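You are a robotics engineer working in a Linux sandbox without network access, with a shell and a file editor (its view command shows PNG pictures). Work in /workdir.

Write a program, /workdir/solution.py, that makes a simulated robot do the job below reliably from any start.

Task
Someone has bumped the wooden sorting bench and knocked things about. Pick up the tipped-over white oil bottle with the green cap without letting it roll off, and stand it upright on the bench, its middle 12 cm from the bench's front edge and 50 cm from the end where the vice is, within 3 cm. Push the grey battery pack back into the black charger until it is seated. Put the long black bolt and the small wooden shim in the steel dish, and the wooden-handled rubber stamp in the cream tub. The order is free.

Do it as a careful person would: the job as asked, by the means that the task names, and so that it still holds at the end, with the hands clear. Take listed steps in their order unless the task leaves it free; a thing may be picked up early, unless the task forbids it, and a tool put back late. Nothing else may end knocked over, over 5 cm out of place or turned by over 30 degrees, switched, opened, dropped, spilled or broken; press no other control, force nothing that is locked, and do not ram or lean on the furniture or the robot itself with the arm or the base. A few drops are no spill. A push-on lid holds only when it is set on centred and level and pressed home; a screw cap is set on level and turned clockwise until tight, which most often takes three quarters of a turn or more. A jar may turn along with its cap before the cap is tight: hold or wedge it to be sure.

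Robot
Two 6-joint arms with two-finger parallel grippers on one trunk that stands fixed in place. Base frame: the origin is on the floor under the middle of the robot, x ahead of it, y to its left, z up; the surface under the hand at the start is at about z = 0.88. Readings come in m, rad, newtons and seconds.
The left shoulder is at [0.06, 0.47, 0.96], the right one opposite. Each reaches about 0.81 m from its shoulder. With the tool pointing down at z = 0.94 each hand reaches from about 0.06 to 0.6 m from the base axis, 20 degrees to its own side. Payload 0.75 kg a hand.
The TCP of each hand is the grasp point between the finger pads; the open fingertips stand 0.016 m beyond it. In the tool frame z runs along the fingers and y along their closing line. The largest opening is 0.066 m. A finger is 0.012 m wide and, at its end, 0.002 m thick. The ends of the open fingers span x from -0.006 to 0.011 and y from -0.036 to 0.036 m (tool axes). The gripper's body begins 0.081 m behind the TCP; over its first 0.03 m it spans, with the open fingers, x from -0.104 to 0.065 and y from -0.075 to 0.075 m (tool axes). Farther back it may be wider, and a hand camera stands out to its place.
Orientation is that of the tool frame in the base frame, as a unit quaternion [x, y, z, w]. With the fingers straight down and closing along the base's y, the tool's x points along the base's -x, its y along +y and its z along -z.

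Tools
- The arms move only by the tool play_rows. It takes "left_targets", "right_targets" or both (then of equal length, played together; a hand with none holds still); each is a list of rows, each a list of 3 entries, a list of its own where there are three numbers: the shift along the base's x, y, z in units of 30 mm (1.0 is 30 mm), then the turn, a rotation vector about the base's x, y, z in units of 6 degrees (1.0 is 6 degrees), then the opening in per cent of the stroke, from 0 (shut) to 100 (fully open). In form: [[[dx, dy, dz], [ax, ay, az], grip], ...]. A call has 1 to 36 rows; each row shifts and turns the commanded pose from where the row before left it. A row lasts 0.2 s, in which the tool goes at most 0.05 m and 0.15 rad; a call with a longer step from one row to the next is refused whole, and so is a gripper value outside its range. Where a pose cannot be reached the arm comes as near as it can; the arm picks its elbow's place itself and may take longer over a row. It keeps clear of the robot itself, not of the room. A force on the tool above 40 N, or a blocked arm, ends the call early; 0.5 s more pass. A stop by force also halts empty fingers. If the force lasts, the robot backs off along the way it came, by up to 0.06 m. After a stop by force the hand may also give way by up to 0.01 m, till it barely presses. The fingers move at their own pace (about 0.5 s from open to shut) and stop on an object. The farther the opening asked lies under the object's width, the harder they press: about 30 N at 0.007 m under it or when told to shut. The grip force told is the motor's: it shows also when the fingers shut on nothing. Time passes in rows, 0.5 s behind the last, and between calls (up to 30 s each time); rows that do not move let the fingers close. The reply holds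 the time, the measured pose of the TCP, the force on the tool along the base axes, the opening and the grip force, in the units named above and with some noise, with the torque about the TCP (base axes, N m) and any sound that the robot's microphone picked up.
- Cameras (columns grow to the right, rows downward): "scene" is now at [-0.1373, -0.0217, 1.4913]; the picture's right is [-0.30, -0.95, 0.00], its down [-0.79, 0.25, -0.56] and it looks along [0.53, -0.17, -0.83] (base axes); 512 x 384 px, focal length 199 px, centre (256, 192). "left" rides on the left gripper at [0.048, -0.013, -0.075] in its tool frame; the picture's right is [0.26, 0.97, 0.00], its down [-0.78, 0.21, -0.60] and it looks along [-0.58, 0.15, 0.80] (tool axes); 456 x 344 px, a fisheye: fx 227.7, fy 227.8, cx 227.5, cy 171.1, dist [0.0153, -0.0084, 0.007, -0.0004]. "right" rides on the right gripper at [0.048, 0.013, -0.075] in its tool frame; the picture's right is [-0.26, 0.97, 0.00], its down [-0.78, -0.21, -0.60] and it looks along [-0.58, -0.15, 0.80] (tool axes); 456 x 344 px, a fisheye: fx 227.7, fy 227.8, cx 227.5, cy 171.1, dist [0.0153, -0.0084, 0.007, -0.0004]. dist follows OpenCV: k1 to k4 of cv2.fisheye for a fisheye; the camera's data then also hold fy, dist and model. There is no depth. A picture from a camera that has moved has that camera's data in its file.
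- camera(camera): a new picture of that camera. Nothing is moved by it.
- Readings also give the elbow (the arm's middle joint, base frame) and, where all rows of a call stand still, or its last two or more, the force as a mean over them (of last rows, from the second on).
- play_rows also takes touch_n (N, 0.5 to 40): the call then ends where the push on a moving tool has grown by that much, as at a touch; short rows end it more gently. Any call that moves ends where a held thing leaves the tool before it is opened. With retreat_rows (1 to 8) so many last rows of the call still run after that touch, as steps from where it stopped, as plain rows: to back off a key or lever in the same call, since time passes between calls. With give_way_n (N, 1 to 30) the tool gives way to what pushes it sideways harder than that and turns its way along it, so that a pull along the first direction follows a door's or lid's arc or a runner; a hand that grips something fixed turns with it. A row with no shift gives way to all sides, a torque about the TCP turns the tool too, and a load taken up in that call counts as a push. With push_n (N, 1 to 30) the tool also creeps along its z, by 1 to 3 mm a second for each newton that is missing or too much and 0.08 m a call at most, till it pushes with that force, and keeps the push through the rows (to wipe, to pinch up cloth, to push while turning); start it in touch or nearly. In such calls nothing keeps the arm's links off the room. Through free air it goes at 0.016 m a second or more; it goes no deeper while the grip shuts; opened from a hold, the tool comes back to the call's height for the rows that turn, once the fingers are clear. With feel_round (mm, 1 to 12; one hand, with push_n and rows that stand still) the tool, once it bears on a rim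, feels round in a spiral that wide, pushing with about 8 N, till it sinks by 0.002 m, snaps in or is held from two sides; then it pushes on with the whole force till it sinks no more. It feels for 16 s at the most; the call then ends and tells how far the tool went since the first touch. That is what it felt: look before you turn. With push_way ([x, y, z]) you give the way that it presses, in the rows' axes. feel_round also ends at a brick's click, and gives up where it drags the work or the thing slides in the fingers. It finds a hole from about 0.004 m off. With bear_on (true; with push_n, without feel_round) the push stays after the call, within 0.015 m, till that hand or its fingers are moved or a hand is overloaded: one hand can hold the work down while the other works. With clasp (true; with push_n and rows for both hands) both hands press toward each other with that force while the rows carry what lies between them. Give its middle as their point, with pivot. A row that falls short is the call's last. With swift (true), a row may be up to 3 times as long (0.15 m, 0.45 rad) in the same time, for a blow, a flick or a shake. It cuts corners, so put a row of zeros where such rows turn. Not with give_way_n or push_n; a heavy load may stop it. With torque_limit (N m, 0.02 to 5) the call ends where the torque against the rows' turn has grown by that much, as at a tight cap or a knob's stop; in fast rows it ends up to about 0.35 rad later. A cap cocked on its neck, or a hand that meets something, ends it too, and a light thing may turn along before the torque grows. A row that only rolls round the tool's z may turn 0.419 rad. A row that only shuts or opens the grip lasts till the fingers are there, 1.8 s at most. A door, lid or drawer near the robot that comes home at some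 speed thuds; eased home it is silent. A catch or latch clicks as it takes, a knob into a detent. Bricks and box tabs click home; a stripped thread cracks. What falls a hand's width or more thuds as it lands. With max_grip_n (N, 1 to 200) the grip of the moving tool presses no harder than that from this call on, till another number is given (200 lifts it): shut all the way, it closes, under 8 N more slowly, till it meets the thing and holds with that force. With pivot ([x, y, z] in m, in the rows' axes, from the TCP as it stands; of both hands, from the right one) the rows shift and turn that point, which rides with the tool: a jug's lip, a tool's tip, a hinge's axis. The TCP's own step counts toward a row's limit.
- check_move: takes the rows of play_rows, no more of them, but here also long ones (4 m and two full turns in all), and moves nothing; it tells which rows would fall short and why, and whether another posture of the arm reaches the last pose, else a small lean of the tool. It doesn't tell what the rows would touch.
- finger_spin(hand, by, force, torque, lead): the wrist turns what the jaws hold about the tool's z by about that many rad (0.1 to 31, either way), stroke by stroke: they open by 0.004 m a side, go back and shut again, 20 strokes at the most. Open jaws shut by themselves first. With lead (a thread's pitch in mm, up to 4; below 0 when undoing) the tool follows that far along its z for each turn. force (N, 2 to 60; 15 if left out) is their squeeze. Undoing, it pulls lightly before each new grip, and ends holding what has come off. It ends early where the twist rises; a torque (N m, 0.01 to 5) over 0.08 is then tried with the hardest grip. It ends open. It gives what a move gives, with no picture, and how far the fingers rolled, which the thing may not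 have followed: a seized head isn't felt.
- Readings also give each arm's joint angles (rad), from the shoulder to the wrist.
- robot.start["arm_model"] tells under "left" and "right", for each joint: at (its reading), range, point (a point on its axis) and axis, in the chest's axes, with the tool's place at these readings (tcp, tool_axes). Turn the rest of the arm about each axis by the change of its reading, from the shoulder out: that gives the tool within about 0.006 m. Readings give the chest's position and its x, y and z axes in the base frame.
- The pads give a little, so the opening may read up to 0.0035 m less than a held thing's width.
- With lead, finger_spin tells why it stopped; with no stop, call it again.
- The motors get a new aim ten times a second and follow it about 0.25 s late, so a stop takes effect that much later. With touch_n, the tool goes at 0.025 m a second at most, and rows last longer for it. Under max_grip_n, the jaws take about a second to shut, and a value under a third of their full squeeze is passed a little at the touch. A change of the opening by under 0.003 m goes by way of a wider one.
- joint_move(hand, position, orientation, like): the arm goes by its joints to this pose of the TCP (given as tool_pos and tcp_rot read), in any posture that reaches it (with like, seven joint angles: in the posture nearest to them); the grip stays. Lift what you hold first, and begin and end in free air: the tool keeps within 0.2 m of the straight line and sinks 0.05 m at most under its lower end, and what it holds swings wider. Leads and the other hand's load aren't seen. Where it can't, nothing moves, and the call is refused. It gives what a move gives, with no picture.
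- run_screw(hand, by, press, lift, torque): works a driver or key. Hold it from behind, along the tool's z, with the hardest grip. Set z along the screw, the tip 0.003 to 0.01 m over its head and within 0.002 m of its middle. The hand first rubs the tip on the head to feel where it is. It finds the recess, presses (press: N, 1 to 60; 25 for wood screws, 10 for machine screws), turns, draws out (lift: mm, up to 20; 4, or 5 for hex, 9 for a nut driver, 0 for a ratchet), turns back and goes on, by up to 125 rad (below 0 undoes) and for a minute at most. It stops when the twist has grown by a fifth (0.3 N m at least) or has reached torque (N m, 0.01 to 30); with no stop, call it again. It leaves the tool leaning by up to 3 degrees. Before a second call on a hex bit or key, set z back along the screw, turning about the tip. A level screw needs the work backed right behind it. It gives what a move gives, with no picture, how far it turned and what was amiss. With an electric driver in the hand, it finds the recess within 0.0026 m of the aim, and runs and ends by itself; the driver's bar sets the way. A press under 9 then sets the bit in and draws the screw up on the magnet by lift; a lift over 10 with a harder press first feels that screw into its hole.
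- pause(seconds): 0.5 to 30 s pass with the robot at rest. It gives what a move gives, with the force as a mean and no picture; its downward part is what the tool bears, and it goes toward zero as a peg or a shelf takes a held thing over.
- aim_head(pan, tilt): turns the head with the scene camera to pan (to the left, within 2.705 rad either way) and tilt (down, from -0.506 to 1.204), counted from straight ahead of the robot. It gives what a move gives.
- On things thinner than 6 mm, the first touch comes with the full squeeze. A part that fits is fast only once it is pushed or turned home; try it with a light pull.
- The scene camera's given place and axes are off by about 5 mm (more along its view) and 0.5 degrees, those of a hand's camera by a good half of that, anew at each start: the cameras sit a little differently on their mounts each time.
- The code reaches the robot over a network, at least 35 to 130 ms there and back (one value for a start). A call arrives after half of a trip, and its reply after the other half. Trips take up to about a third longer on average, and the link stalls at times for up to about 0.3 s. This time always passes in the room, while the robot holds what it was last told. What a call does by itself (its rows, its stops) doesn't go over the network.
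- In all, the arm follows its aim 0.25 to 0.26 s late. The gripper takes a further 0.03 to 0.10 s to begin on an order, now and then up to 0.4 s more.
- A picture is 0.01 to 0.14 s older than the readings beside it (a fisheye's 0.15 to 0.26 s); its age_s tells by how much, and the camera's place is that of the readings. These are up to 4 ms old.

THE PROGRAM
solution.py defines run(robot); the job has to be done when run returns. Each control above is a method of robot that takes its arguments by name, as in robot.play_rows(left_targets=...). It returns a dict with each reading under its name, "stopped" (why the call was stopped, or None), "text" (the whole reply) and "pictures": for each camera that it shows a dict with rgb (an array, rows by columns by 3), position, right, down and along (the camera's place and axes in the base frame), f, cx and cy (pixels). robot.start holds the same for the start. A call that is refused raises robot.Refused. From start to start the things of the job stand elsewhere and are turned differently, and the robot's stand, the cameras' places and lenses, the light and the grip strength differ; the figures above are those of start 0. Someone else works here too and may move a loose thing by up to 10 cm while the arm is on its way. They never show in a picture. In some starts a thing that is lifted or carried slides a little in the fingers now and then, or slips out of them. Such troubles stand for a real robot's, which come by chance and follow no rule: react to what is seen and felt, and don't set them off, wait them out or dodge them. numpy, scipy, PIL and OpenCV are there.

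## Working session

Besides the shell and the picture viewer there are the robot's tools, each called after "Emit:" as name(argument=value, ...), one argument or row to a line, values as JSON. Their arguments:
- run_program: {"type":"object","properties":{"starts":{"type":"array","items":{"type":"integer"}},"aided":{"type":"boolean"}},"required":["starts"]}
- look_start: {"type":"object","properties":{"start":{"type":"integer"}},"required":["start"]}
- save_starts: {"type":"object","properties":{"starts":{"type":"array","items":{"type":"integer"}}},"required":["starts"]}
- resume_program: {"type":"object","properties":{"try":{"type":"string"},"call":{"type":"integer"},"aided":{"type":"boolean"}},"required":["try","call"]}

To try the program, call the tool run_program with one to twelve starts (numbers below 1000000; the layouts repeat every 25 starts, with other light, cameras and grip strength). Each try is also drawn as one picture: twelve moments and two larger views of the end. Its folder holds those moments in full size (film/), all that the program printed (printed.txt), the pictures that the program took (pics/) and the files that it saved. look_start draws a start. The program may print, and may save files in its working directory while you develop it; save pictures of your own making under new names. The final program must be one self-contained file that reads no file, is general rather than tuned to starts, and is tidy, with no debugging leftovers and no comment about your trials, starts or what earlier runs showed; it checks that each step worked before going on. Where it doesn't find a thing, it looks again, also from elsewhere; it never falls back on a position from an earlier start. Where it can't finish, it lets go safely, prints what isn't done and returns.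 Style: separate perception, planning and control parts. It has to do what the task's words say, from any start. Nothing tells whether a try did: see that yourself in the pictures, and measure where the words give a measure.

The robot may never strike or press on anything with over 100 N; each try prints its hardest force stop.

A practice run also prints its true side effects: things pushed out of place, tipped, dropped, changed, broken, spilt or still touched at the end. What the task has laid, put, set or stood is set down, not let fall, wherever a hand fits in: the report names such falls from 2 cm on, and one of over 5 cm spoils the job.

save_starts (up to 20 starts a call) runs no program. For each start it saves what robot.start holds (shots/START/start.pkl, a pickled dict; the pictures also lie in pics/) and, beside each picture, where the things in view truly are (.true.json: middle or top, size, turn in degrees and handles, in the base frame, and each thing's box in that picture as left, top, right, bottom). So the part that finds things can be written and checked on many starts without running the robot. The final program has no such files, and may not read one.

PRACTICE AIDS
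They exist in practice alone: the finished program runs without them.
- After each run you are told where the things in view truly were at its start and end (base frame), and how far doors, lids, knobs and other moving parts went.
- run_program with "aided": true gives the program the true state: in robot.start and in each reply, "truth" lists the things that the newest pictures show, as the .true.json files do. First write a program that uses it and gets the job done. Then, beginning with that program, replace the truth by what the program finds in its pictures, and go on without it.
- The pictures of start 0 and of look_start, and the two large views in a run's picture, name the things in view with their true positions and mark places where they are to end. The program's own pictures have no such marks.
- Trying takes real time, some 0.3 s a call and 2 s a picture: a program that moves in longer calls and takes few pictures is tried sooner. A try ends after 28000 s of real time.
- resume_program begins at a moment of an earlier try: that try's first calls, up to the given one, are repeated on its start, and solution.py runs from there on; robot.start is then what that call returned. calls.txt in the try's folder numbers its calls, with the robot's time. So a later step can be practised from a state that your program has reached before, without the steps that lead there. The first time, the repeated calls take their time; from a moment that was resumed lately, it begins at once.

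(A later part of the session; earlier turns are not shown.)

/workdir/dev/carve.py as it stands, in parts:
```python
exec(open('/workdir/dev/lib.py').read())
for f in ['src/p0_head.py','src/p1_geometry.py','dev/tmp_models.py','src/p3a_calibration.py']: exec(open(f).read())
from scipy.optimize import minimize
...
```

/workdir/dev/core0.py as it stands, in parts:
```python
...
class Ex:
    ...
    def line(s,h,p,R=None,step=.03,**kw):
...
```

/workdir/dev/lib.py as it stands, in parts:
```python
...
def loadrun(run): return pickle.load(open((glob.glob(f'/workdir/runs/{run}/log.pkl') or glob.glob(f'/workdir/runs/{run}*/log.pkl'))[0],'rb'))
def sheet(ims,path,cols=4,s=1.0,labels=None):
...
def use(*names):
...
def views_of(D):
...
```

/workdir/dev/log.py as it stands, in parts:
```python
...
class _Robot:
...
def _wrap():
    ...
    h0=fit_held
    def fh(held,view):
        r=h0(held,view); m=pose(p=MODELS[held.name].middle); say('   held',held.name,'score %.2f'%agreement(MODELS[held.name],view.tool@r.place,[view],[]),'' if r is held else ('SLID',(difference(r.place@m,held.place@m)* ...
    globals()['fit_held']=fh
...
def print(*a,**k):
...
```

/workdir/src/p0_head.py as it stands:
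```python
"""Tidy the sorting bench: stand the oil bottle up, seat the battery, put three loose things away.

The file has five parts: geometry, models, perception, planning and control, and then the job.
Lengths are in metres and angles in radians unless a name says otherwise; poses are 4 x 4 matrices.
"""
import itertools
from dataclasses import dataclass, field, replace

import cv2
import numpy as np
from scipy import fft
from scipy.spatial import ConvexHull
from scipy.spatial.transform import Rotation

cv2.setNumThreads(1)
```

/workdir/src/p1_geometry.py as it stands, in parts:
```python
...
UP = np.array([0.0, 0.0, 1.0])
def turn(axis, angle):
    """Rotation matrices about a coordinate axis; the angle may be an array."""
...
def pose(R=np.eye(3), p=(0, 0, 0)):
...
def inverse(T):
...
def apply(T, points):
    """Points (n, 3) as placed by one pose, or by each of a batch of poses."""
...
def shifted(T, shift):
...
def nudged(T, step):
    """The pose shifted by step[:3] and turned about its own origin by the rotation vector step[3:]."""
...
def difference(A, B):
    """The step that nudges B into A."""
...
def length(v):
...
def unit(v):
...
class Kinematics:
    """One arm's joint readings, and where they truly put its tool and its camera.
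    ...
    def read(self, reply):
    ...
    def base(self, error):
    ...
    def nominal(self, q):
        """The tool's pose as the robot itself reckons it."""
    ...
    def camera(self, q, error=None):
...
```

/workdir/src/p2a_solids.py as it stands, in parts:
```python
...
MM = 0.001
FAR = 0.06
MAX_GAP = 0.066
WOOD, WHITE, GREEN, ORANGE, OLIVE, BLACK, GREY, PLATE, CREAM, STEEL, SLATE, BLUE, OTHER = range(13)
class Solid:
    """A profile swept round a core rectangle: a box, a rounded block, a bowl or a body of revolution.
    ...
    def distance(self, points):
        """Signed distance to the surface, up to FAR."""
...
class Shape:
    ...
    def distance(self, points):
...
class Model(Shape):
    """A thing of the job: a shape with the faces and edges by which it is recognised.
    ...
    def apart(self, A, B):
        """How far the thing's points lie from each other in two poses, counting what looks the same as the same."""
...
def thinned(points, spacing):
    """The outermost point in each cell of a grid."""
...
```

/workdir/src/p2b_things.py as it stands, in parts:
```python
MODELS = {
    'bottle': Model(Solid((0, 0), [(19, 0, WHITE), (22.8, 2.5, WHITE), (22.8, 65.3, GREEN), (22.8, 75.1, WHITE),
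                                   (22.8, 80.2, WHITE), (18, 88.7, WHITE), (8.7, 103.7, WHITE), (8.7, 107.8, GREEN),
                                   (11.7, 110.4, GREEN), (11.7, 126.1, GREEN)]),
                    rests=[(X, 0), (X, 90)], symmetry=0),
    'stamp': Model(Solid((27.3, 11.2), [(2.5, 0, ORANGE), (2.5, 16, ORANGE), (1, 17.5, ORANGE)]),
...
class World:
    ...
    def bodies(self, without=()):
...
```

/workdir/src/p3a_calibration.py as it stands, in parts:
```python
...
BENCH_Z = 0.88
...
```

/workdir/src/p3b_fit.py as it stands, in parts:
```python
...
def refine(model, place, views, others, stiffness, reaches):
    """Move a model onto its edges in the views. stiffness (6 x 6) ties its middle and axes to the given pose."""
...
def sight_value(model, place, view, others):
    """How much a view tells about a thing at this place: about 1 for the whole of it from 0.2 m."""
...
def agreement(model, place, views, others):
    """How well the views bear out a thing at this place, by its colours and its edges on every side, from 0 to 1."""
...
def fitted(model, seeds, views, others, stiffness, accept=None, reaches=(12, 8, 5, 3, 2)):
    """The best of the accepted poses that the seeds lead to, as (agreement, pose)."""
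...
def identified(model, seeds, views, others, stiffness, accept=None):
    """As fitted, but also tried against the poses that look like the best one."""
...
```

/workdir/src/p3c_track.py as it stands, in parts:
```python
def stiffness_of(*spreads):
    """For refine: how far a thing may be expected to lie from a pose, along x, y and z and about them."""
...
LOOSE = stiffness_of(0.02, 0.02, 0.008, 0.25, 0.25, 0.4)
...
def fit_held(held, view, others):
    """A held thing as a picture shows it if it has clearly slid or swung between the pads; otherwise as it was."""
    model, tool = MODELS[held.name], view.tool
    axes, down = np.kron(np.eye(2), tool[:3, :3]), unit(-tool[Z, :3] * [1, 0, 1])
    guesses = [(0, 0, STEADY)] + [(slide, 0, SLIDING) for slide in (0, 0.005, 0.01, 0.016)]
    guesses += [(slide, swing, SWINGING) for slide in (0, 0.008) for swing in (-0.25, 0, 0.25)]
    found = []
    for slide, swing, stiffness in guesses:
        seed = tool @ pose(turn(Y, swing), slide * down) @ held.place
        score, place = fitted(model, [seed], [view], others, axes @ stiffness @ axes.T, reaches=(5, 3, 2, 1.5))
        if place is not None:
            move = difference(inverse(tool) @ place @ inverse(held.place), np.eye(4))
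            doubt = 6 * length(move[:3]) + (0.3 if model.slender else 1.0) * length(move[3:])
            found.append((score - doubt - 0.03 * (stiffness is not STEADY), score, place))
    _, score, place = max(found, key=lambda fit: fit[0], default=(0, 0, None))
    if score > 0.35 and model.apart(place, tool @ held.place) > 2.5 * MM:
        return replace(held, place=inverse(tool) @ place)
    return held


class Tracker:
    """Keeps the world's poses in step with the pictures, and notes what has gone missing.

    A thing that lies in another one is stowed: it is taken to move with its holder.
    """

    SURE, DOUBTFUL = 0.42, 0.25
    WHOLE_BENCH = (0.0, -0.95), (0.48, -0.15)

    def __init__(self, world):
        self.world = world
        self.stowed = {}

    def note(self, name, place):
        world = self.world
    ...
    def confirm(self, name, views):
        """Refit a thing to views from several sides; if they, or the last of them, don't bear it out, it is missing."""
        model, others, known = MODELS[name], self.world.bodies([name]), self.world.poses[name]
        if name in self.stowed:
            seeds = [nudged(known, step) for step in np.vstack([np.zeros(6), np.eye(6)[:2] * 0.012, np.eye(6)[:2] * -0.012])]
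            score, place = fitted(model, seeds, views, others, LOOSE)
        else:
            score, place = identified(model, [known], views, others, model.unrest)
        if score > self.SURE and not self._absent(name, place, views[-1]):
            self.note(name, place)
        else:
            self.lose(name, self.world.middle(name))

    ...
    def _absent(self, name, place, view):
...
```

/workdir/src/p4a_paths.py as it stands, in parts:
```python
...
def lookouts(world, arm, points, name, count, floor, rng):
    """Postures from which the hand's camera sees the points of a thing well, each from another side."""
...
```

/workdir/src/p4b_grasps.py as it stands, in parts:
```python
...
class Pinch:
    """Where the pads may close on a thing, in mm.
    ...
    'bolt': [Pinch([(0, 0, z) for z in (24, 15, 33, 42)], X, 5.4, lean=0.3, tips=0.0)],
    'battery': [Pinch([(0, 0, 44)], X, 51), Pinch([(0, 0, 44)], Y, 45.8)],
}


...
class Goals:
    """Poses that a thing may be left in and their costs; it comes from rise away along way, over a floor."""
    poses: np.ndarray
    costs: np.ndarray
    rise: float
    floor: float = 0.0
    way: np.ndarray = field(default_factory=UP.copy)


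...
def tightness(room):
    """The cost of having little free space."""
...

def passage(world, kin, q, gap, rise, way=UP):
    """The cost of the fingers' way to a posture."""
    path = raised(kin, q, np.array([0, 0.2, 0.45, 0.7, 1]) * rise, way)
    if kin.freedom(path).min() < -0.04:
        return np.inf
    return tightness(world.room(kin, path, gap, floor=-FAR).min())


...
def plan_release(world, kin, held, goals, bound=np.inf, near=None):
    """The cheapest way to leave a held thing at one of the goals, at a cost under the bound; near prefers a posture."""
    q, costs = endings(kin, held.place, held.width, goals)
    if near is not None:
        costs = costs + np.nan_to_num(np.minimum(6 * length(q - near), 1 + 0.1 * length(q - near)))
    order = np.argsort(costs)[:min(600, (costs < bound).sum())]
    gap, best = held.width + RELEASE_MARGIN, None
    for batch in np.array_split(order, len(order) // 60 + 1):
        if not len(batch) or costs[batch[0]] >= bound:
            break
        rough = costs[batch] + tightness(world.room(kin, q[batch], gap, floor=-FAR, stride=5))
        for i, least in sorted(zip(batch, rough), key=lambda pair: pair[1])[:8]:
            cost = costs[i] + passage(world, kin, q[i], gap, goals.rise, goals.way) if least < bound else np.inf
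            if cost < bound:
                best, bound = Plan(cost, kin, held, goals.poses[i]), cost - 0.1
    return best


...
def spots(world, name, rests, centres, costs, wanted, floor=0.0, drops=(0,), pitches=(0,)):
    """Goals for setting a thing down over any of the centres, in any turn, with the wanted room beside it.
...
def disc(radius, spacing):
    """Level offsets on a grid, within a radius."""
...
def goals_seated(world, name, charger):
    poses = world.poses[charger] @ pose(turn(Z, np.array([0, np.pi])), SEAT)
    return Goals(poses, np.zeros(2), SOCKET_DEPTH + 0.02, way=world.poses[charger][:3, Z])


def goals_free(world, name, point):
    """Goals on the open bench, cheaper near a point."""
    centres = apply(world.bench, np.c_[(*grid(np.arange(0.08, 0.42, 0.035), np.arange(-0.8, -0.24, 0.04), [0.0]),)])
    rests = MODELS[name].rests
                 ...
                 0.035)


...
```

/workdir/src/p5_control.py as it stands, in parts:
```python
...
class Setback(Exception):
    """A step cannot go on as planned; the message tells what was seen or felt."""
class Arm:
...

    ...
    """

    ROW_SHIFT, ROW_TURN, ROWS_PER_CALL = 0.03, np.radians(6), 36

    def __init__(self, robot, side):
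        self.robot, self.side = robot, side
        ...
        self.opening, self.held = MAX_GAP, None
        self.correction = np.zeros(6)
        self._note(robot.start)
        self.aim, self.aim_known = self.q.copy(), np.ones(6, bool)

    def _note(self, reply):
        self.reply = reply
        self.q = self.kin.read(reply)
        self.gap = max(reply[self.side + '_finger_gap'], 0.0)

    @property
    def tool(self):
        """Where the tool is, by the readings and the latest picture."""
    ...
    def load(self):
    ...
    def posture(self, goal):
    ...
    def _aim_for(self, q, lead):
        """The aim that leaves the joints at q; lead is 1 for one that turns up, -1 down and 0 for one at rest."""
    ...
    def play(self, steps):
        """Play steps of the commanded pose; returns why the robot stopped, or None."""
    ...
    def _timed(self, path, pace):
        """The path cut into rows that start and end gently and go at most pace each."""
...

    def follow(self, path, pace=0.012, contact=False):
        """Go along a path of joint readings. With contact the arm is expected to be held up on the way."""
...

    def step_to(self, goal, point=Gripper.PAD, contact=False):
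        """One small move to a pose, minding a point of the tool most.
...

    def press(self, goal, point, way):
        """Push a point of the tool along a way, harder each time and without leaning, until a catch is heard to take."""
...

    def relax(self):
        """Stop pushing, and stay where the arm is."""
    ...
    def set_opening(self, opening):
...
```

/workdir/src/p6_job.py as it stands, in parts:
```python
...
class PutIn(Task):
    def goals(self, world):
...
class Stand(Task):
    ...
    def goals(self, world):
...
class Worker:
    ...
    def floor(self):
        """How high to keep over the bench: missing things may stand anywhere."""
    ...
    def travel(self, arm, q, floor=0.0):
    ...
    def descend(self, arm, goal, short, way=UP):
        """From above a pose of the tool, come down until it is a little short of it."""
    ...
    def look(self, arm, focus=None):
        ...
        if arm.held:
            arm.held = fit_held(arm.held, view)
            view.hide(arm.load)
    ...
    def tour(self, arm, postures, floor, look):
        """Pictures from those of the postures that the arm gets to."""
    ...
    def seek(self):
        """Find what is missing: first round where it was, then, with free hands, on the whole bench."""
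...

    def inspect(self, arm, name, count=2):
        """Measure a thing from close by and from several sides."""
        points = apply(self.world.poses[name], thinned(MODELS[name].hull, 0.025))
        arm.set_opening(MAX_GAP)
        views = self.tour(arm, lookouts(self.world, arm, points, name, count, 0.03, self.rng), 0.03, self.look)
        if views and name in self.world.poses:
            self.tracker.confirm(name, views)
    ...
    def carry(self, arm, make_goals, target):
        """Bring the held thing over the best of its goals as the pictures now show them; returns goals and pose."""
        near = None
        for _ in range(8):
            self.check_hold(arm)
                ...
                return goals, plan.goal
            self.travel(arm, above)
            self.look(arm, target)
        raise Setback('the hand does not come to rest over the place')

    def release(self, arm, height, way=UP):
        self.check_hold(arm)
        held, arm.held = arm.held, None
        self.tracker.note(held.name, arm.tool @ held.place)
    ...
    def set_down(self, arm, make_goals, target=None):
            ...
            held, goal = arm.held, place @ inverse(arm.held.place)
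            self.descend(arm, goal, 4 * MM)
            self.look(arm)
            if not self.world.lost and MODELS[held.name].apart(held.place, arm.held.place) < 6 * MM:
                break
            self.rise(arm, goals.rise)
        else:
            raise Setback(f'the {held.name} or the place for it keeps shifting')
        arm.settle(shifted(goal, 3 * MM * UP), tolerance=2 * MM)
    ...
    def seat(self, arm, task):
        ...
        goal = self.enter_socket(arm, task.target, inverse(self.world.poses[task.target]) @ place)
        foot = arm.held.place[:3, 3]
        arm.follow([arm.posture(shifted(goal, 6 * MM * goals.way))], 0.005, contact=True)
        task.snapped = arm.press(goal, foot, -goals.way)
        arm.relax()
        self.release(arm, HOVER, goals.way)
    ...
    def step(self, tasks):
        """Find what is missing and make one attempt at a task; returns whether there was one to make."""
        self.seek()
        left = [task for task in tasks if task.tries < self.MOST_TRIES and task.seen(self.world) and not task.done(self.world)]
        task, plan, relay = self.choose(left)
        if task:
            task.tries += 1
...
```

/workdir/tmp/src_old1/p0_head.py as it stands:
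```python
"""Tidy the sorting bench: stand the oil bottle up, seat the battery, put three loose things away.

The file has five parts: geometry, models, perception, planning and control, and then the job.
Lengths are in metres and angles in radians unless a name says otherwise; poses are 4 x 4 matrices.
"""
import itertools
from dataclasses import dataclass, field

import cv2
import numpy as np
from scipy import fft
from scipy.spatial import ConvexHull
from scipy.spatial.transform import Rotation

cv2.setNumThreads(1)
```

View /workdir/tmp/s.png

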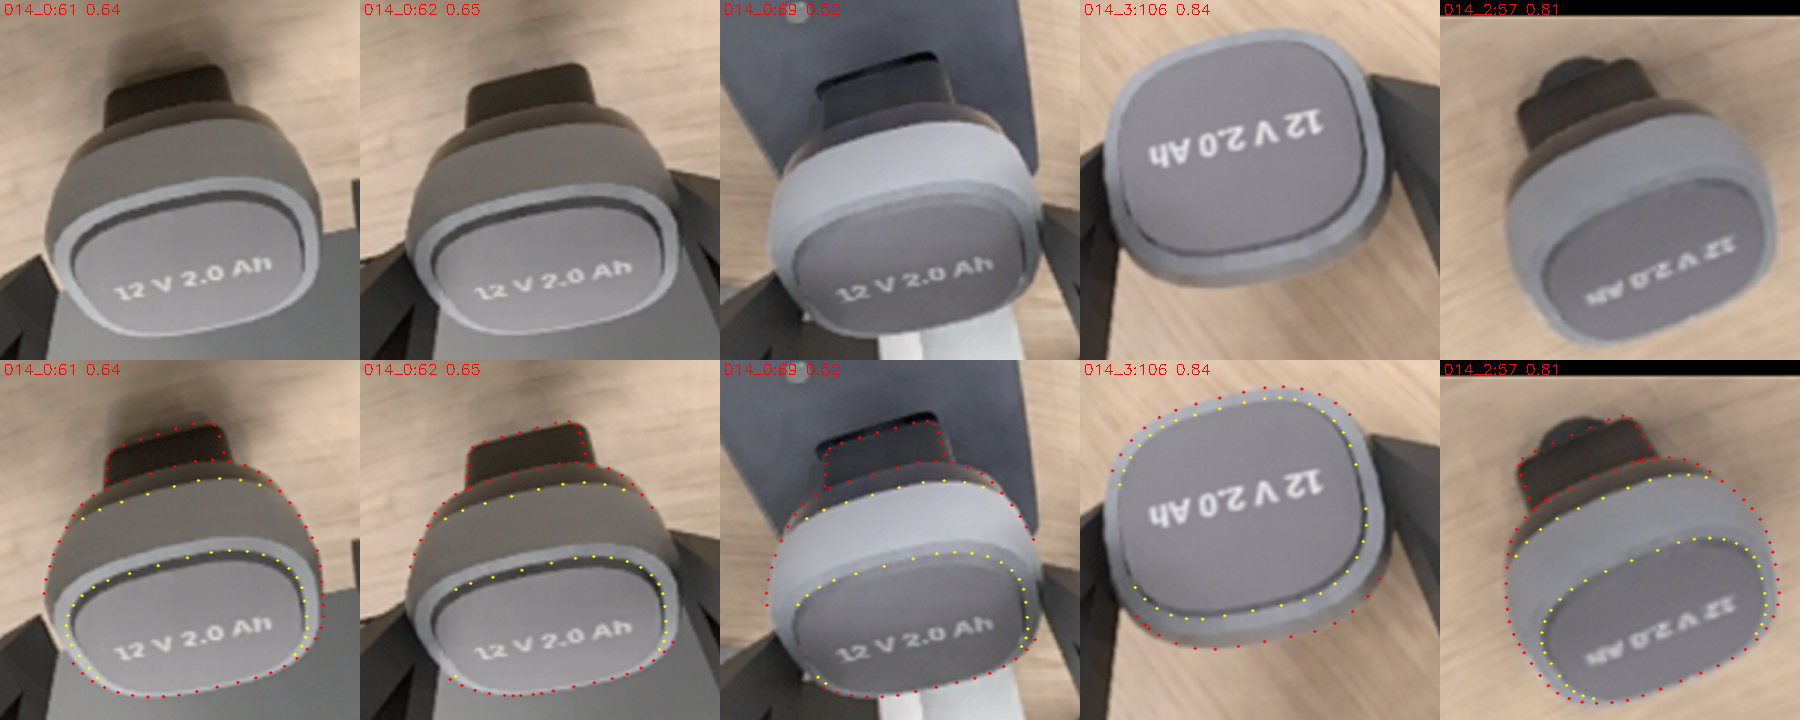

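```bash
cd /workdir; cat > dev/opt.py <<'E'
exec(open('/workdir/dev/lib.py').read()); use('p0','p1','p2','p3','p4')
T={
'battery':("""Model(Solid(({0},{1}),[({2},0,BLACK),({2},24,BLACK)]),
 Solid(({3},{4}),[({5},{6},BLACK),({7},{8},BLACK),({9},{10},GREY),({11},{12},GREY),({13},{14},GREY)]),
 Solid(({15},{16}),[({17},{14},PLATE),({17},{18},PLATE)]),rests=[(X,0),(X,180),(X,75),(Y,74)],symmetry=2)""",
 [10.9,9.5,2.8,6.9,4.3,11.8,23.8,15.9,29.4,17.9,38.6,18.4,45,17.2,52,6.9,4.3,14.2,53.7]),
'tub':("""Model(Solid(({0},{1}),[({2},0,CREAM),({3},{4},CREAM),({5},{6},CREAM),({7},{6},CREAM),(15,3,CREAM)]),symmetry=2)""",[22.4,27.4,14.1,17.8,7.5,19.8,58.5,17.3]),
'stamp':("""Model(Solid(({0},{1}),[(2.5,0,ORANGE),(2.5,{2},ORANGE),({3},{4},ORANGE)]),
 Solid((0,0),[({5},17,ORANGE),({6},27,ORANGE),({7},37,ORANGE),({8},49,ORANGE),({9},58,ORANGE),({10},65,ORANGE),({11},72,ORANGE),({12},{13},ORANGE)]),
 rests=[(X,0),(X,88),(Y,108)],symmetry=2)""",[27.3,11.2,16,1,17.5,8.6,6.9,7.5,12.4,15.6,15.4,11.2,5,75.8]),
}
name=sys.argv[1]; text,p=T[name]; p=np.array(p,float); m0=MODELS[name]; data=[]; rng=np.random.default_rng(0)
for run in sorted(glob.glob('runs/014_start*')):
    D=loadrun(run[5:]); P=[l for l in D['log'] if l['kind']=='pic' and name in l.get('poses',{}) and not l['held0']]
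    K={h:Kinematics(h,D['start']) for h in ('right','left')}
    P=[l for l in P if length(apply(l['poses'][name],m0.middle)-l['pose'][:3,3])<0.26 and l['poses'][name][2,2]>0.995 and abs(l['poses'][name][2,3]-BENCH_Z)<.002]
    K,V=views_of(dict(D,log=P)); c=[]
    for v in V:
        oth=[(MODELS[n],q) for n,q in v.log['poses'].items() if n!=name]; Tm=v.log['poses'][name]
        if sight_value(m0,Tm,v,oth)>0.45 and agreement(m0,Tm,[v],oth)>0.35: c.append((v,Tm,oth))
    data+=[c[i] for i in rng.permutation(len(c))[:5]]; del D,V,c
print(len(data),'views',flush=True)
S=stiffness_of(.0005,.0005,.0003,.003,.003,.01)
def build(p): return eval(text.format(*p))
def score(p,re=False):
    m=build(p); s=[]
    for i,(v,Tm,oth) in enumerate(data):
        s.append(agreement(m,refine(m,Tm,[v],oth,S,np.array([2.5,1.5])*MM),[v],oth))
    return np.mean(s)
print('old',np.mean([agreement(m0,refine(m0,Tm,[v],oth,S,np.array([2.5,1.5])*MM),[v],oth) for v,Tm,oth in data]))
best=score(p); print('first',best,flush=True)
for step in (1.0,0.6,0.6,0.3):
    for j in range(len(p)):
        for d in (step,-step):
            q=p.copy(); q[j]+=d
            s=score(q) if q[j]>0.2 else 0
            if s>best+0.001: best,p=s,q; break
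    print(step,round(best,3),p.round(1).tolist(),flush=True)
open(f'tmp/m_{name}.py','w').write(f"MODELS['{name}']="+text.format(*p.round(1)))
E
(python3 dev/opt.py battery > tmp/opt_battery.txt 2>&1; python3 dev/opt.py stamp > tmp/opt_stamp.txt 2>&1) & (python3 dev/opt.py tub > tmp/opt_tub.txt 2>&1) &
python3 - <<'E'
p='src/p5_control.py'; s=open(p).read()
s=s.replace('''        self.correction = np.zeros(6)
        self._note(robot.start)''','''        self.correction, self.snaps = np.zeros(6), 0
        self._note(robot.start)''')
s=s.replace('''        self.gap = max(reply[self.side + '_finger_gap'], 0.0)
''','''        self.gap = max(reply[self.side + '_finger_gap'], 0.0)
        self.snaps += any(line.startswith('heard') and ('snap' in line or 'click' in line) for line in reply['text'].splitlines())
''')
a=s.index('    def follow('); b=s.index('    def step_to(')
s=s[:a]+'''    def _drive(self, path, pace):
        """Play a path once; returns why the robot stopped, or None, and the joints' leads at the end."""
        path = self._timed(np.vstack([self.q, path]), pace)
        lead, aims = np.zeros(6), [self.aim]
        for a, b in zip(path, path[1:]):
            lead = np.clip(lead + (b - a) / 0.001, -1, 1)
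            aim = self._aim_for(b, lead)
            step = difference(self.kin.nominal(aim), self.kin.nominal(aims[-1]))
            parts = int(max(length(step[:3]) / 0.045, length(step[3:]) / 0.135)) + 1
            aims += list(np.linspace(aims[-1], aim, parts + 1)[1:])
        self.aim = self._aim_for(path[-1], np.zeros(6))
        places = self.kin.nominal(np.array(aims + aims[-1:] * 2 + [self.aim]))
        return self.play(difference(places[1:], places[:-1])), lead

    def follow(self, path, pace=0.012, contact=False):
        """Go along a path of joint readings. With contact the arm is expected to be held up on the way.

        In a nearly straight arm the shoulder's friction alone reads as a force that stops it, so there it goes on.
        """
        path, start = np.asarray(path), self.q
        if not np.isfinite(path).all():
            raise Setback('the arm cannot reach there')
        for _ in range(4):
            stopped, lead = self._drive(path, pace)
            if not stopped or contact or 'force on the tool' not in stopped or self.q[2] > self.STRETCHED:
                break
            path = path[min(np.argmin(length(path - self.q)) + 1, len(path) - 1):]
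        if stopped:
            raise Setback('the arm stopped: ' + stopped)
        if not contact:
            miss, driven = self.q - path[-1], np.abs(lead) > 0.99
            trust = np.where(self.aim_known & (np.abs(miss) < 0.015), 0.5, 1.0)
            self.aim = self.aim + miss * trust * driven
            self.aim_known |= driven & (np.ptp(np.vstack([start, path]), axis=0) > 0.03)

'''+s[b:]
a=s.index('    def press('); b=s.index('    def relax(')
s=s[:a]+s[b:]
s=s.replace("ROW_SHIFT, ROW_TURN, ROWS_PER_CALL = 0.03, np.radians(6), 36","ROW_SHIFT, ROW_TURN, ROWS_PER_CALL = 0.03, np.radians(6), 36\n    STRETCHED = 0.8")
open(p,'w').write(s)

p='src/p4b_grasps.py'; s=open(p).read()
s=s.replace('''def passage(world, kin, q, gap, rise, way=UP):
    """The cost of the fingers' way to a posture."""
''','''def passage(world, kin, q, gap, rise, way=UP, load=None):
    """The cost of the fingers' way to a posture, and of their load's where that has less room than at the end."""
''').replace('''    return tightness(world.room(kin, path, gap, floor=-FAR).min())
''','''    cost = tightness(world.room(kin, path, gap, floor=-FAR).min())
    if load is not None:
        room = np.minimum(world.distance(apply(kin.tool(path), load)).min(1), 5 * MM)
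        cost += ((room[0] - room.min()) / (2.5 * MM)) ** 2 * (room[0] > 0)
    return cost
''').replace("passage(world, kin, q[i], gap, goals.rise, goals.way) if least","passage(world, kin, q[i], gap, goals.rise, goals.way, held.points) if least")
open(p,'w').write(s)

p='src/p3c_track.py'; s=open(p).read()
s=s.replace('''            seeds = [nudged(known, step) for step in np.vstack([np.zeros(6), np.eye(6)[:2] * 0.012, np.eye(6)[:2] * -0.012])]
            score, place = fitted(model, seeds, views, others, LOOSE)
        else:
            score, place = identified(model, [known], views, others, model.unrest)
        if score > self.SURE and not self._absent(name, place, views[-1]):''','''            steps = np.vstack([np.zeros(6), np.eye(6)[:2] * 0.012, np.eye(6)[:3] * -0.012])
            score, place = identified(model, [nudged(known, step) for step in steps], views, others, LOOSE)
        else:
            score, place = identified(model, [known], views, others, model.unrest)
        if score > (self.LIKELY if name in self.stowed else self.SURE) and not self._absent(name, place, views[-1]):''')
s=s.replace("SURE, DOUBTFUL = 0.42, 0.25","SURE, LIKELY, DOUBTFUL = 0.42, 0.34, 0.25").replace("if score > 0.35 and","if score > Tracker.LIKELY and")
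open(p,'w').write(s)

p='src/p6_job.py'; s=open(p).read()
s=s.replace("arm.held = fit_held(arm.held, view)","arm.held = fit_held(arm.held, view, self.world.bodies())")
s=s.replace('''    def inspect(self, arm, name, count=2):
        """Measure a thing from close by and from several sides."""
        points = apply(self.world.poses[name], thinned(MODELS[name].hull, 0.025))
        arm.set_opening(MAX_GAP)
        views = self.tour(arm, lookouts(self.world, arm, points, name, count, 0.03, self.rng), 0.03, self.look)
''','''    def look_at(self, arm, name, count, focus=None):
        """Pictures of a thing from close by and from several sides."""
        points = apply(self.world.poses[name], thinned(MODELS[name].hull, 0.025))
        postures = lookouts(self.world, arm, points, name, count, 0.03, self.rng)
        return self.tour(arm, postures, 0.03, lambda arm: self.look(arm, focus))

    def inspect(self, arm, name, count=2):
        """Measure a thing with an empty hand's camera."""
        arm.set_opening(MAX_GAP)
        views = self.look_at(arm, name, count)
''')
s=s.replace('''        near = None
        for _ in range(8):''','''        near, target_shown = None, target is None
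        for _ in range(10):''')
s=s.replace('''            self.travel(arm, above)
            self.look(arm, target)
        raise''','''            self.travel(arm, above)
            view = self.look(arm, target)
            if not target_shown and target in self.world.poses:
                target_shown = True
                if sight_value(MODELS[target], self.world.poses[target], view, self.world.bodies([target])) < 0.2:
                    self.look_at(arm, target, 1, target)
        raise''')
s=s.replace('''            self.descend(arm, goal, 4 * MM)
            self.look(arm)
            if not self.world.lost and MODELS[held.name].apart(held.place, arm.held.place) < 6 * MM:
                break
''','''            self.descend(arm, goal, 4 * MM)
            if not target:
                self.look(arm)
            if MODELS[held.name].apart(held.place, arm.held.place) < 4 * MM:
                break
''').replace("the {held.name} or the place for it keeps shifting","the {held.name} keeps shifting in the fingers")
s=s.replace('''        foot = arm.held.place[:3, 3]
        arm.follow([arm.posture(shifted(goal, 6 * MM * goals.way))], 0.005, contact=True)
        task.snapped = arm.press(goal, foot, -goals.way)
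''','''        snaps = arm.snaps
        for beyond in (-7, 4, 12, 20, 30):
            arm.follow([arm.posture(shifted(goal, -beyond * MM * goals.way))], 0.006, contact=True)
            if beyond > 0 and arm.snaps > snaps:
                break
''')
s=s.replace('''        """Find what is missing and make one attempt at a task; returns whether there was one to make."""
        self.seek()
''','''        """Find what is missing and make one attempt at a task; returns whether there was one to make."""
        if any(arm.held for arm in self.arms.values()):
            raise Setback('a hand is not free yet')
        self.seek()
''')
open(p,'w').write(s)
p='dev/log.py'; s=open(p).read()
s=s.replace("def fh(held,view):","def fh(held,view,others):").replace("r=h0(held,view);","r=h0(held,view,others);").replace("view.tool@r.place,[view],[])","view.tool@r.place,[view],others)")
open(p,'w').write(s)
E
python3 - <<'E'
import pickle
d=pickle.load(open('/workdir/shots/4/start.pkl','rb')); print(d.keys()); print(repr(d.get('text'))[:200])
E
ls shots/4 shots/4/pics; python3 -c "
import json,glob
for s in (4,10,29,35):
    for f in sorted(glob.glob(f'/workdir/shots/{s}/pics/*scene*.true.json')):
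        J=json.load(open(f)); J=J if isinstance(J,list) else J.get('things',J)
        print(s,[t for t in J if 'charger' in t['name']])
"
```

```text
dict_keys(['stopped', 'text', 't', 'left_tool_pos', 'left_tcp_rot', 'left_wrist_force', 'left_torque', 'left_finger_gap', 'left_finger_force', 'left_joint angles', 'left_elbow', 'right_tool_pos', 'right_tcp_rot', 'right_wrist_force', 'right_torque', 'right_finger_gap', 'right_finger_force', 'right_joint angles', 'right_elbow', 'chest position', 'chest axes', 'head pan, tilt', 'pictures', 'arm_model'])
't: 0.0\nleft_tool_pos: [0.3003, 0.4705, 1.1581]\nleft_tcp_rot: [0.001, 1.0, 0.0, -0.003]\nleft_wrist_force: [0.5, -0.2, -1.0]\nleft_torque: [-0.02, 0.06, -0.01]\nleft_finger_gap: 0.0658\nleft_finger_
shots/4:
pics
start.pkl

shots/4/pics:
000_left.json
000_left.png
000_left.true.json
000_right.json
000_right.png
000_right.true.json
000_scene.json
000_scene.png
000_scene.true.json
4 [{'name': 'battery charger', 'centre': [0.67, -0.393, 0.92], 'size': [0.08, 0.125, 0.048], 'yaw': 67.0, 'tilt': 90, 'foot_top_z': [0.88, 0.96], 'box': [282, 77, 299, 114]}, {'name': 'battery charger cord', 'centre': [0.659, -0.282, 0.916], 'corners': [[0.717, -0.247, 0.898], [0.717, -0.247, 0.898], [0.615, -0.35, 0.924], [0.62, -0.354, 0.92]], 'top_z': 0.945, 'box': [250, 98, 286, 106]}]
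10 [{'name': 'battery charger', 'centre': [0.688, -0.333, 0.92], 'size': [0.08, 0.125, 0.048], 'yaw': 63.0, 'tilt': 90, 'foot_top_z': [0.88, 0.96], 'box': [296, 173, 312, 199]}]
29 [{'name': 'battery charger', 'centre': [0.67, -0.394, 0.92], 'size': [0.08, 0.125, 0.048], 'yaw': 67.0, 'tilt': 90, 'foot_top_z': [0.88, 0.96], 'box': [286, 131, 299, 157]}, {'name': 'battery charger cord', 'centre': [0.659, -0.282, 0.916], 'corners': [[0.717, -0.248, 0.898], [0.717, -0.248, 0.898], [0.615, -0.35, 0.924], [0.62, -0.354, 0.92]], 'top_z': 0.945, 'box': [263, 145, 289, 152]}]
35 [{'name': 'battery charger', 'centre': [0.688, -0.333, 0.92], 'size': [0.08, 0.125, 0.048], 'yaw': 63.0, 'tilt': 90, 'foot_top_z': [0.88, 0.96], 'box': [308, 134, 328, 162]}]
```

```bash
cd /workdir; ls -d runs/*start4 runs/*start10; cat > /tmp/a.py <<'E'
exec(open('/workdir/dev/lib.py').read()); use('p0','p1')
ims=[]
for s,c in ((4,[0.67,-0.393,0.92]),(10,[0.688,-0.333,0.92])):
    D=loadrun('007_start%d'%s); K={h:Kinematics(h,D['start']) for h in ('right','left')}; P=[l for l in D['log'] if l['kind']=='pic']; r=[]
    for l in P:
        T=K[l['side']].camera(l['q']); x=apply(inverse(T),np.array(c)); r.append(length(x)+(unit(x)[2]<.75)*1)
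    ims+=[P[i]['rgb'] for i in np.argsort(r)[:3]]
sheet(ims,'tmp/s.png',cols=3,s=1.3)
E
python3 /tmp/a.py
```

```text
runs/007_start10
runs/007_start4
```

View /workdir/tmp/s.png

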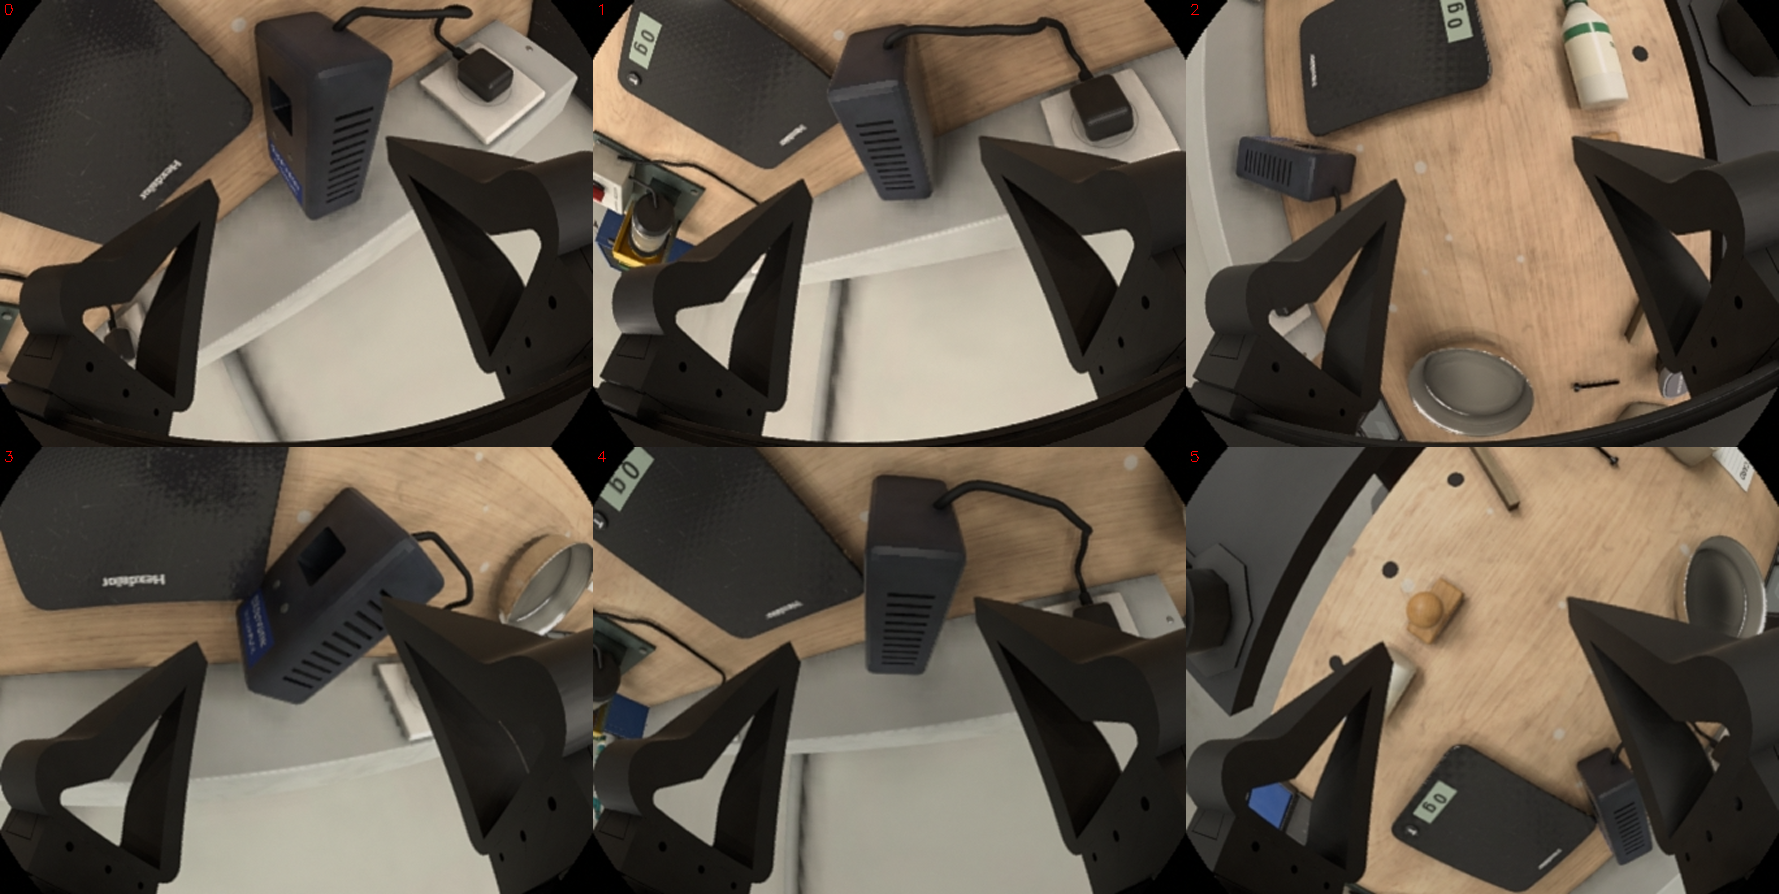

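```bash
cd /workdir; cat tmp/opt_*.txt; python3 - <<'E'
p='src/p4b_grasps.py'; s=open(p).read()
s=s.replace('''Pinch([(0, 0, 44)], Y, 45.8)],
''','''Pinch([(0, 0, 44)], Y, 45.8)],
    'charger': [Pinch([(x, y, 23.6) for y in (0, 14, -14)], Z, 47.5) for x in (29, -29)],
''')
s=s.replace('''    """Poses that a thing may be left in and their costs; it comes from rise away along way, over a floor."""''','''    """Poses that a thing may be left in and their costs.

    It comes from rise away, from above or else along an axis given in its own frame, and ends over a floor.
    """''').replace('''    way: np.ndarray = field(default_factory=UP.copy)
''','''    axis: np.ndarray | None = None

    def way(self, place):
        return UP if self.axis is None else place[:3, :3] @ self.axis
''')
s=s.replace('''            cost = costs[i] + passage(world, kin, q[i], gap, goals.rise, goals.way, held.points) if least < bound else np.inf
''','''            way = goals.way(goals.poses[i])
            cost = costs[i] + passage(world, kin, q[i], gap, goals.rise, way, held.points) if least < bound else np.inf
''')
s=s.replace("SOCKET_DEPTH + 0.02, way=world.poses[charger][:3, Z])","SOCKET_DEPTH + 0.02, axis=UP)")
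s=s.replace('''def goals_free(''','''def goals_righted(world, name, place):
    """Goals for a box that lies on its side: near by, on its lower edge, and leaning so that it settles on its base."""
    model, offsets = MODELS[name], disc(0.09, 0.01)
    flat = spots(world, name, model.rests[:1], apply(place, model.middle) + offsets, (length(offsets) / 0.045) ** 4, 0.012)
    turned = np.arccos(np.clip(flat.poses[:, :3, Y] @ place[:3, Y], -1, 1))
    side, leans = np.sign(place[Z, X]), np.radians([30, 36, 42])
    edge = pose(p=[-side * model.half[X], 0, 0])
    poses = flat.poses[turned < 1.3, None] @ edge @ pose(turn(Y, -side * leans)) @ inverse(edge)
    costs = (flat.costs + (turned / 0.5) ** 2)[turned < 1.3, None] + 2 * (leans - leans[0])
    clear = world.distance(apply(poses, thinned(model.points, 8 * MM)), [name]).min(-1) > 4 * MM
    return Goals(poses[clear], costs[clear], 0.04, axis=np.array([side, 0, 0]))


def goals_free(''')
open(p,'w').write(s)
p='src/p0_head.py'; s=open(p).read(); open(p,'w').write(s.replace("dataclass, field, replace","dataclass, replace"))
E
grep -n "field" src/*.py; cat dev/t_plan.py | head -30; grep -n "goals.way\|goals, place" src/p6_job.py
```

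```text
38 views
old 0.7447201476306894
first 0.6835437220618625
1.0 0.714 [10.9, 9.5, 2.8, 6.9, 4.3, 11.8, 23.8, 14.9, 30.4, 17.9, 37.6, 18.4, 45.0, 16.2, 52.0, 7.9, 5.3, 14.2, 53.7]
0.6 0.717 [10.9, 9.5, 2.8, 6.9, 4.3, 11.8, 23.8, 14.9, 30.4, 17.9, 37.6, 18.4, 45.0, 16.2, 52.0, 8.5, 5.3, 14.2, 53.7]
0.6 0.723 [10.9, 8.9, 2.8, 6.9, 4.3, 11.8, 23.8, 14.9, 30.4, 17.9, 37.6, 18.4, 45.0, 16.8, 52.0, 8.5, 5.3, 14.2, 53.7]
37 views
old 0.5719431999742671
first 0.5719431999742671
1.0 0.645 [22.4, 27.4, 15.1, 18.8, 6.5, 18.8, 58.5, 17.3]
0.6 0.649 [22.4, 27.4, 15.7, 18.8, 5.9, 18.8, 58.5, 17.3]
0.6 0.649 [22.4, 27.4, 15.7, 18.8, 5.9, 18.8, 58.5, 17.3]
0.3 0.649 [22.4, 27.4, 15.7, 18.8, 5.9, 18.8, 58.5, 17.3]
exec(open('/workdir/dev/lib.py').read()); use('p0','p1','p2','p3','p4'); exec(open('dev/truthpose.py').read())
FIT=pickle.load(open('tmp/colours.pkl','rb'))[1]
for run in sys.argv[1:]:
    run='007_start'+run; D=loadrun(run); K={h:Kinematics(h,D['start']) for h in ('right','left')}
    for l in D['log']:
        if l['kind']=='pic': K[l['side']].error=l['error']
    W=World(D['bench']); W.poses=dict(FIT[run]); rng=np.random.default_rng(0); print(run)
    for n,g in (('bolt',lambda:goals_inside(W,'bolt','dish')),('shim',lambda:goals_inside(W,'shim','dish')),('stamp',lambda:goals_inside(W,'stamp','tub')),('battery',lambda:goals_seated(W,'battery','charger')),('bottle',lambda:goals_standing(W,'bottle',apply(W.bench,[.12,-.5,0])))):
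        for leg in range(2):
            t=time.time(); G=g(); p=plan_transfer(W,K.values(),n,G); t1=time.time()-t; r=None
            if leg==0 and (p is None or p.cost>5): r=plan_relay(W,K.values(),n,G,np.inf if p is None else p.cost-1.5,rng)
            s='' if p is None else 'direct %.1f '%p.cost
            p=r or p
            if p is None: print('   ',n,'NONE',len(G.costs),'%.1f'%(time.time()-t)); break
            a=W.poses[n]@inverse(p.held.place); b=p.goal@inverse(p.held.place); qa,qb=p.kin.joints(a),p.kin.joints(b)
            print('   ',n,len(G.costs),'RELAY '+s if r else '',p.kin.side,'cost %.1f tilt %.0f %.0f q2 %.2f %.2f'%(p.cost,np.degrees(np.arccos(-a[2,2])),np.degrees(np.arccos(-b[2,2])),qa[2],qb[2]),'low %.0f'%((apply(p.goal,MODELS[n].hull)[:,2].min()-.88)*1e3),'room %.0f %.0f'%(1e3*W.room(p.kin,qa,p.opening,floor=-.06)[0],1e3*W.changed(n,None).room(p.kin,qb,p.held.width+.012,floor=-.06)[0]),'t %.1f %.1f'%(t1,time.time()-t),flush=True)
            W.poses[n]=p.goal
            if not r: break
241:            above = raised(arm.kin, near, goals.rise, goals.way)
262:            goals, place = self.carry(arm, make_goals, target)
305:        goals, place = self.carry(arm, task.goals, task.target)
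306:        self.descend(arm, place @ inverse(arm.held.place), SOCKET_DEPTH + 7 * MM, goals.way)
310:            arm.follow([arm.posture(shifted(goal, -beyond * MM * goals.way))], 0.006, contact=True)
314:        self.release(arm, HOVER, goals.way)
```

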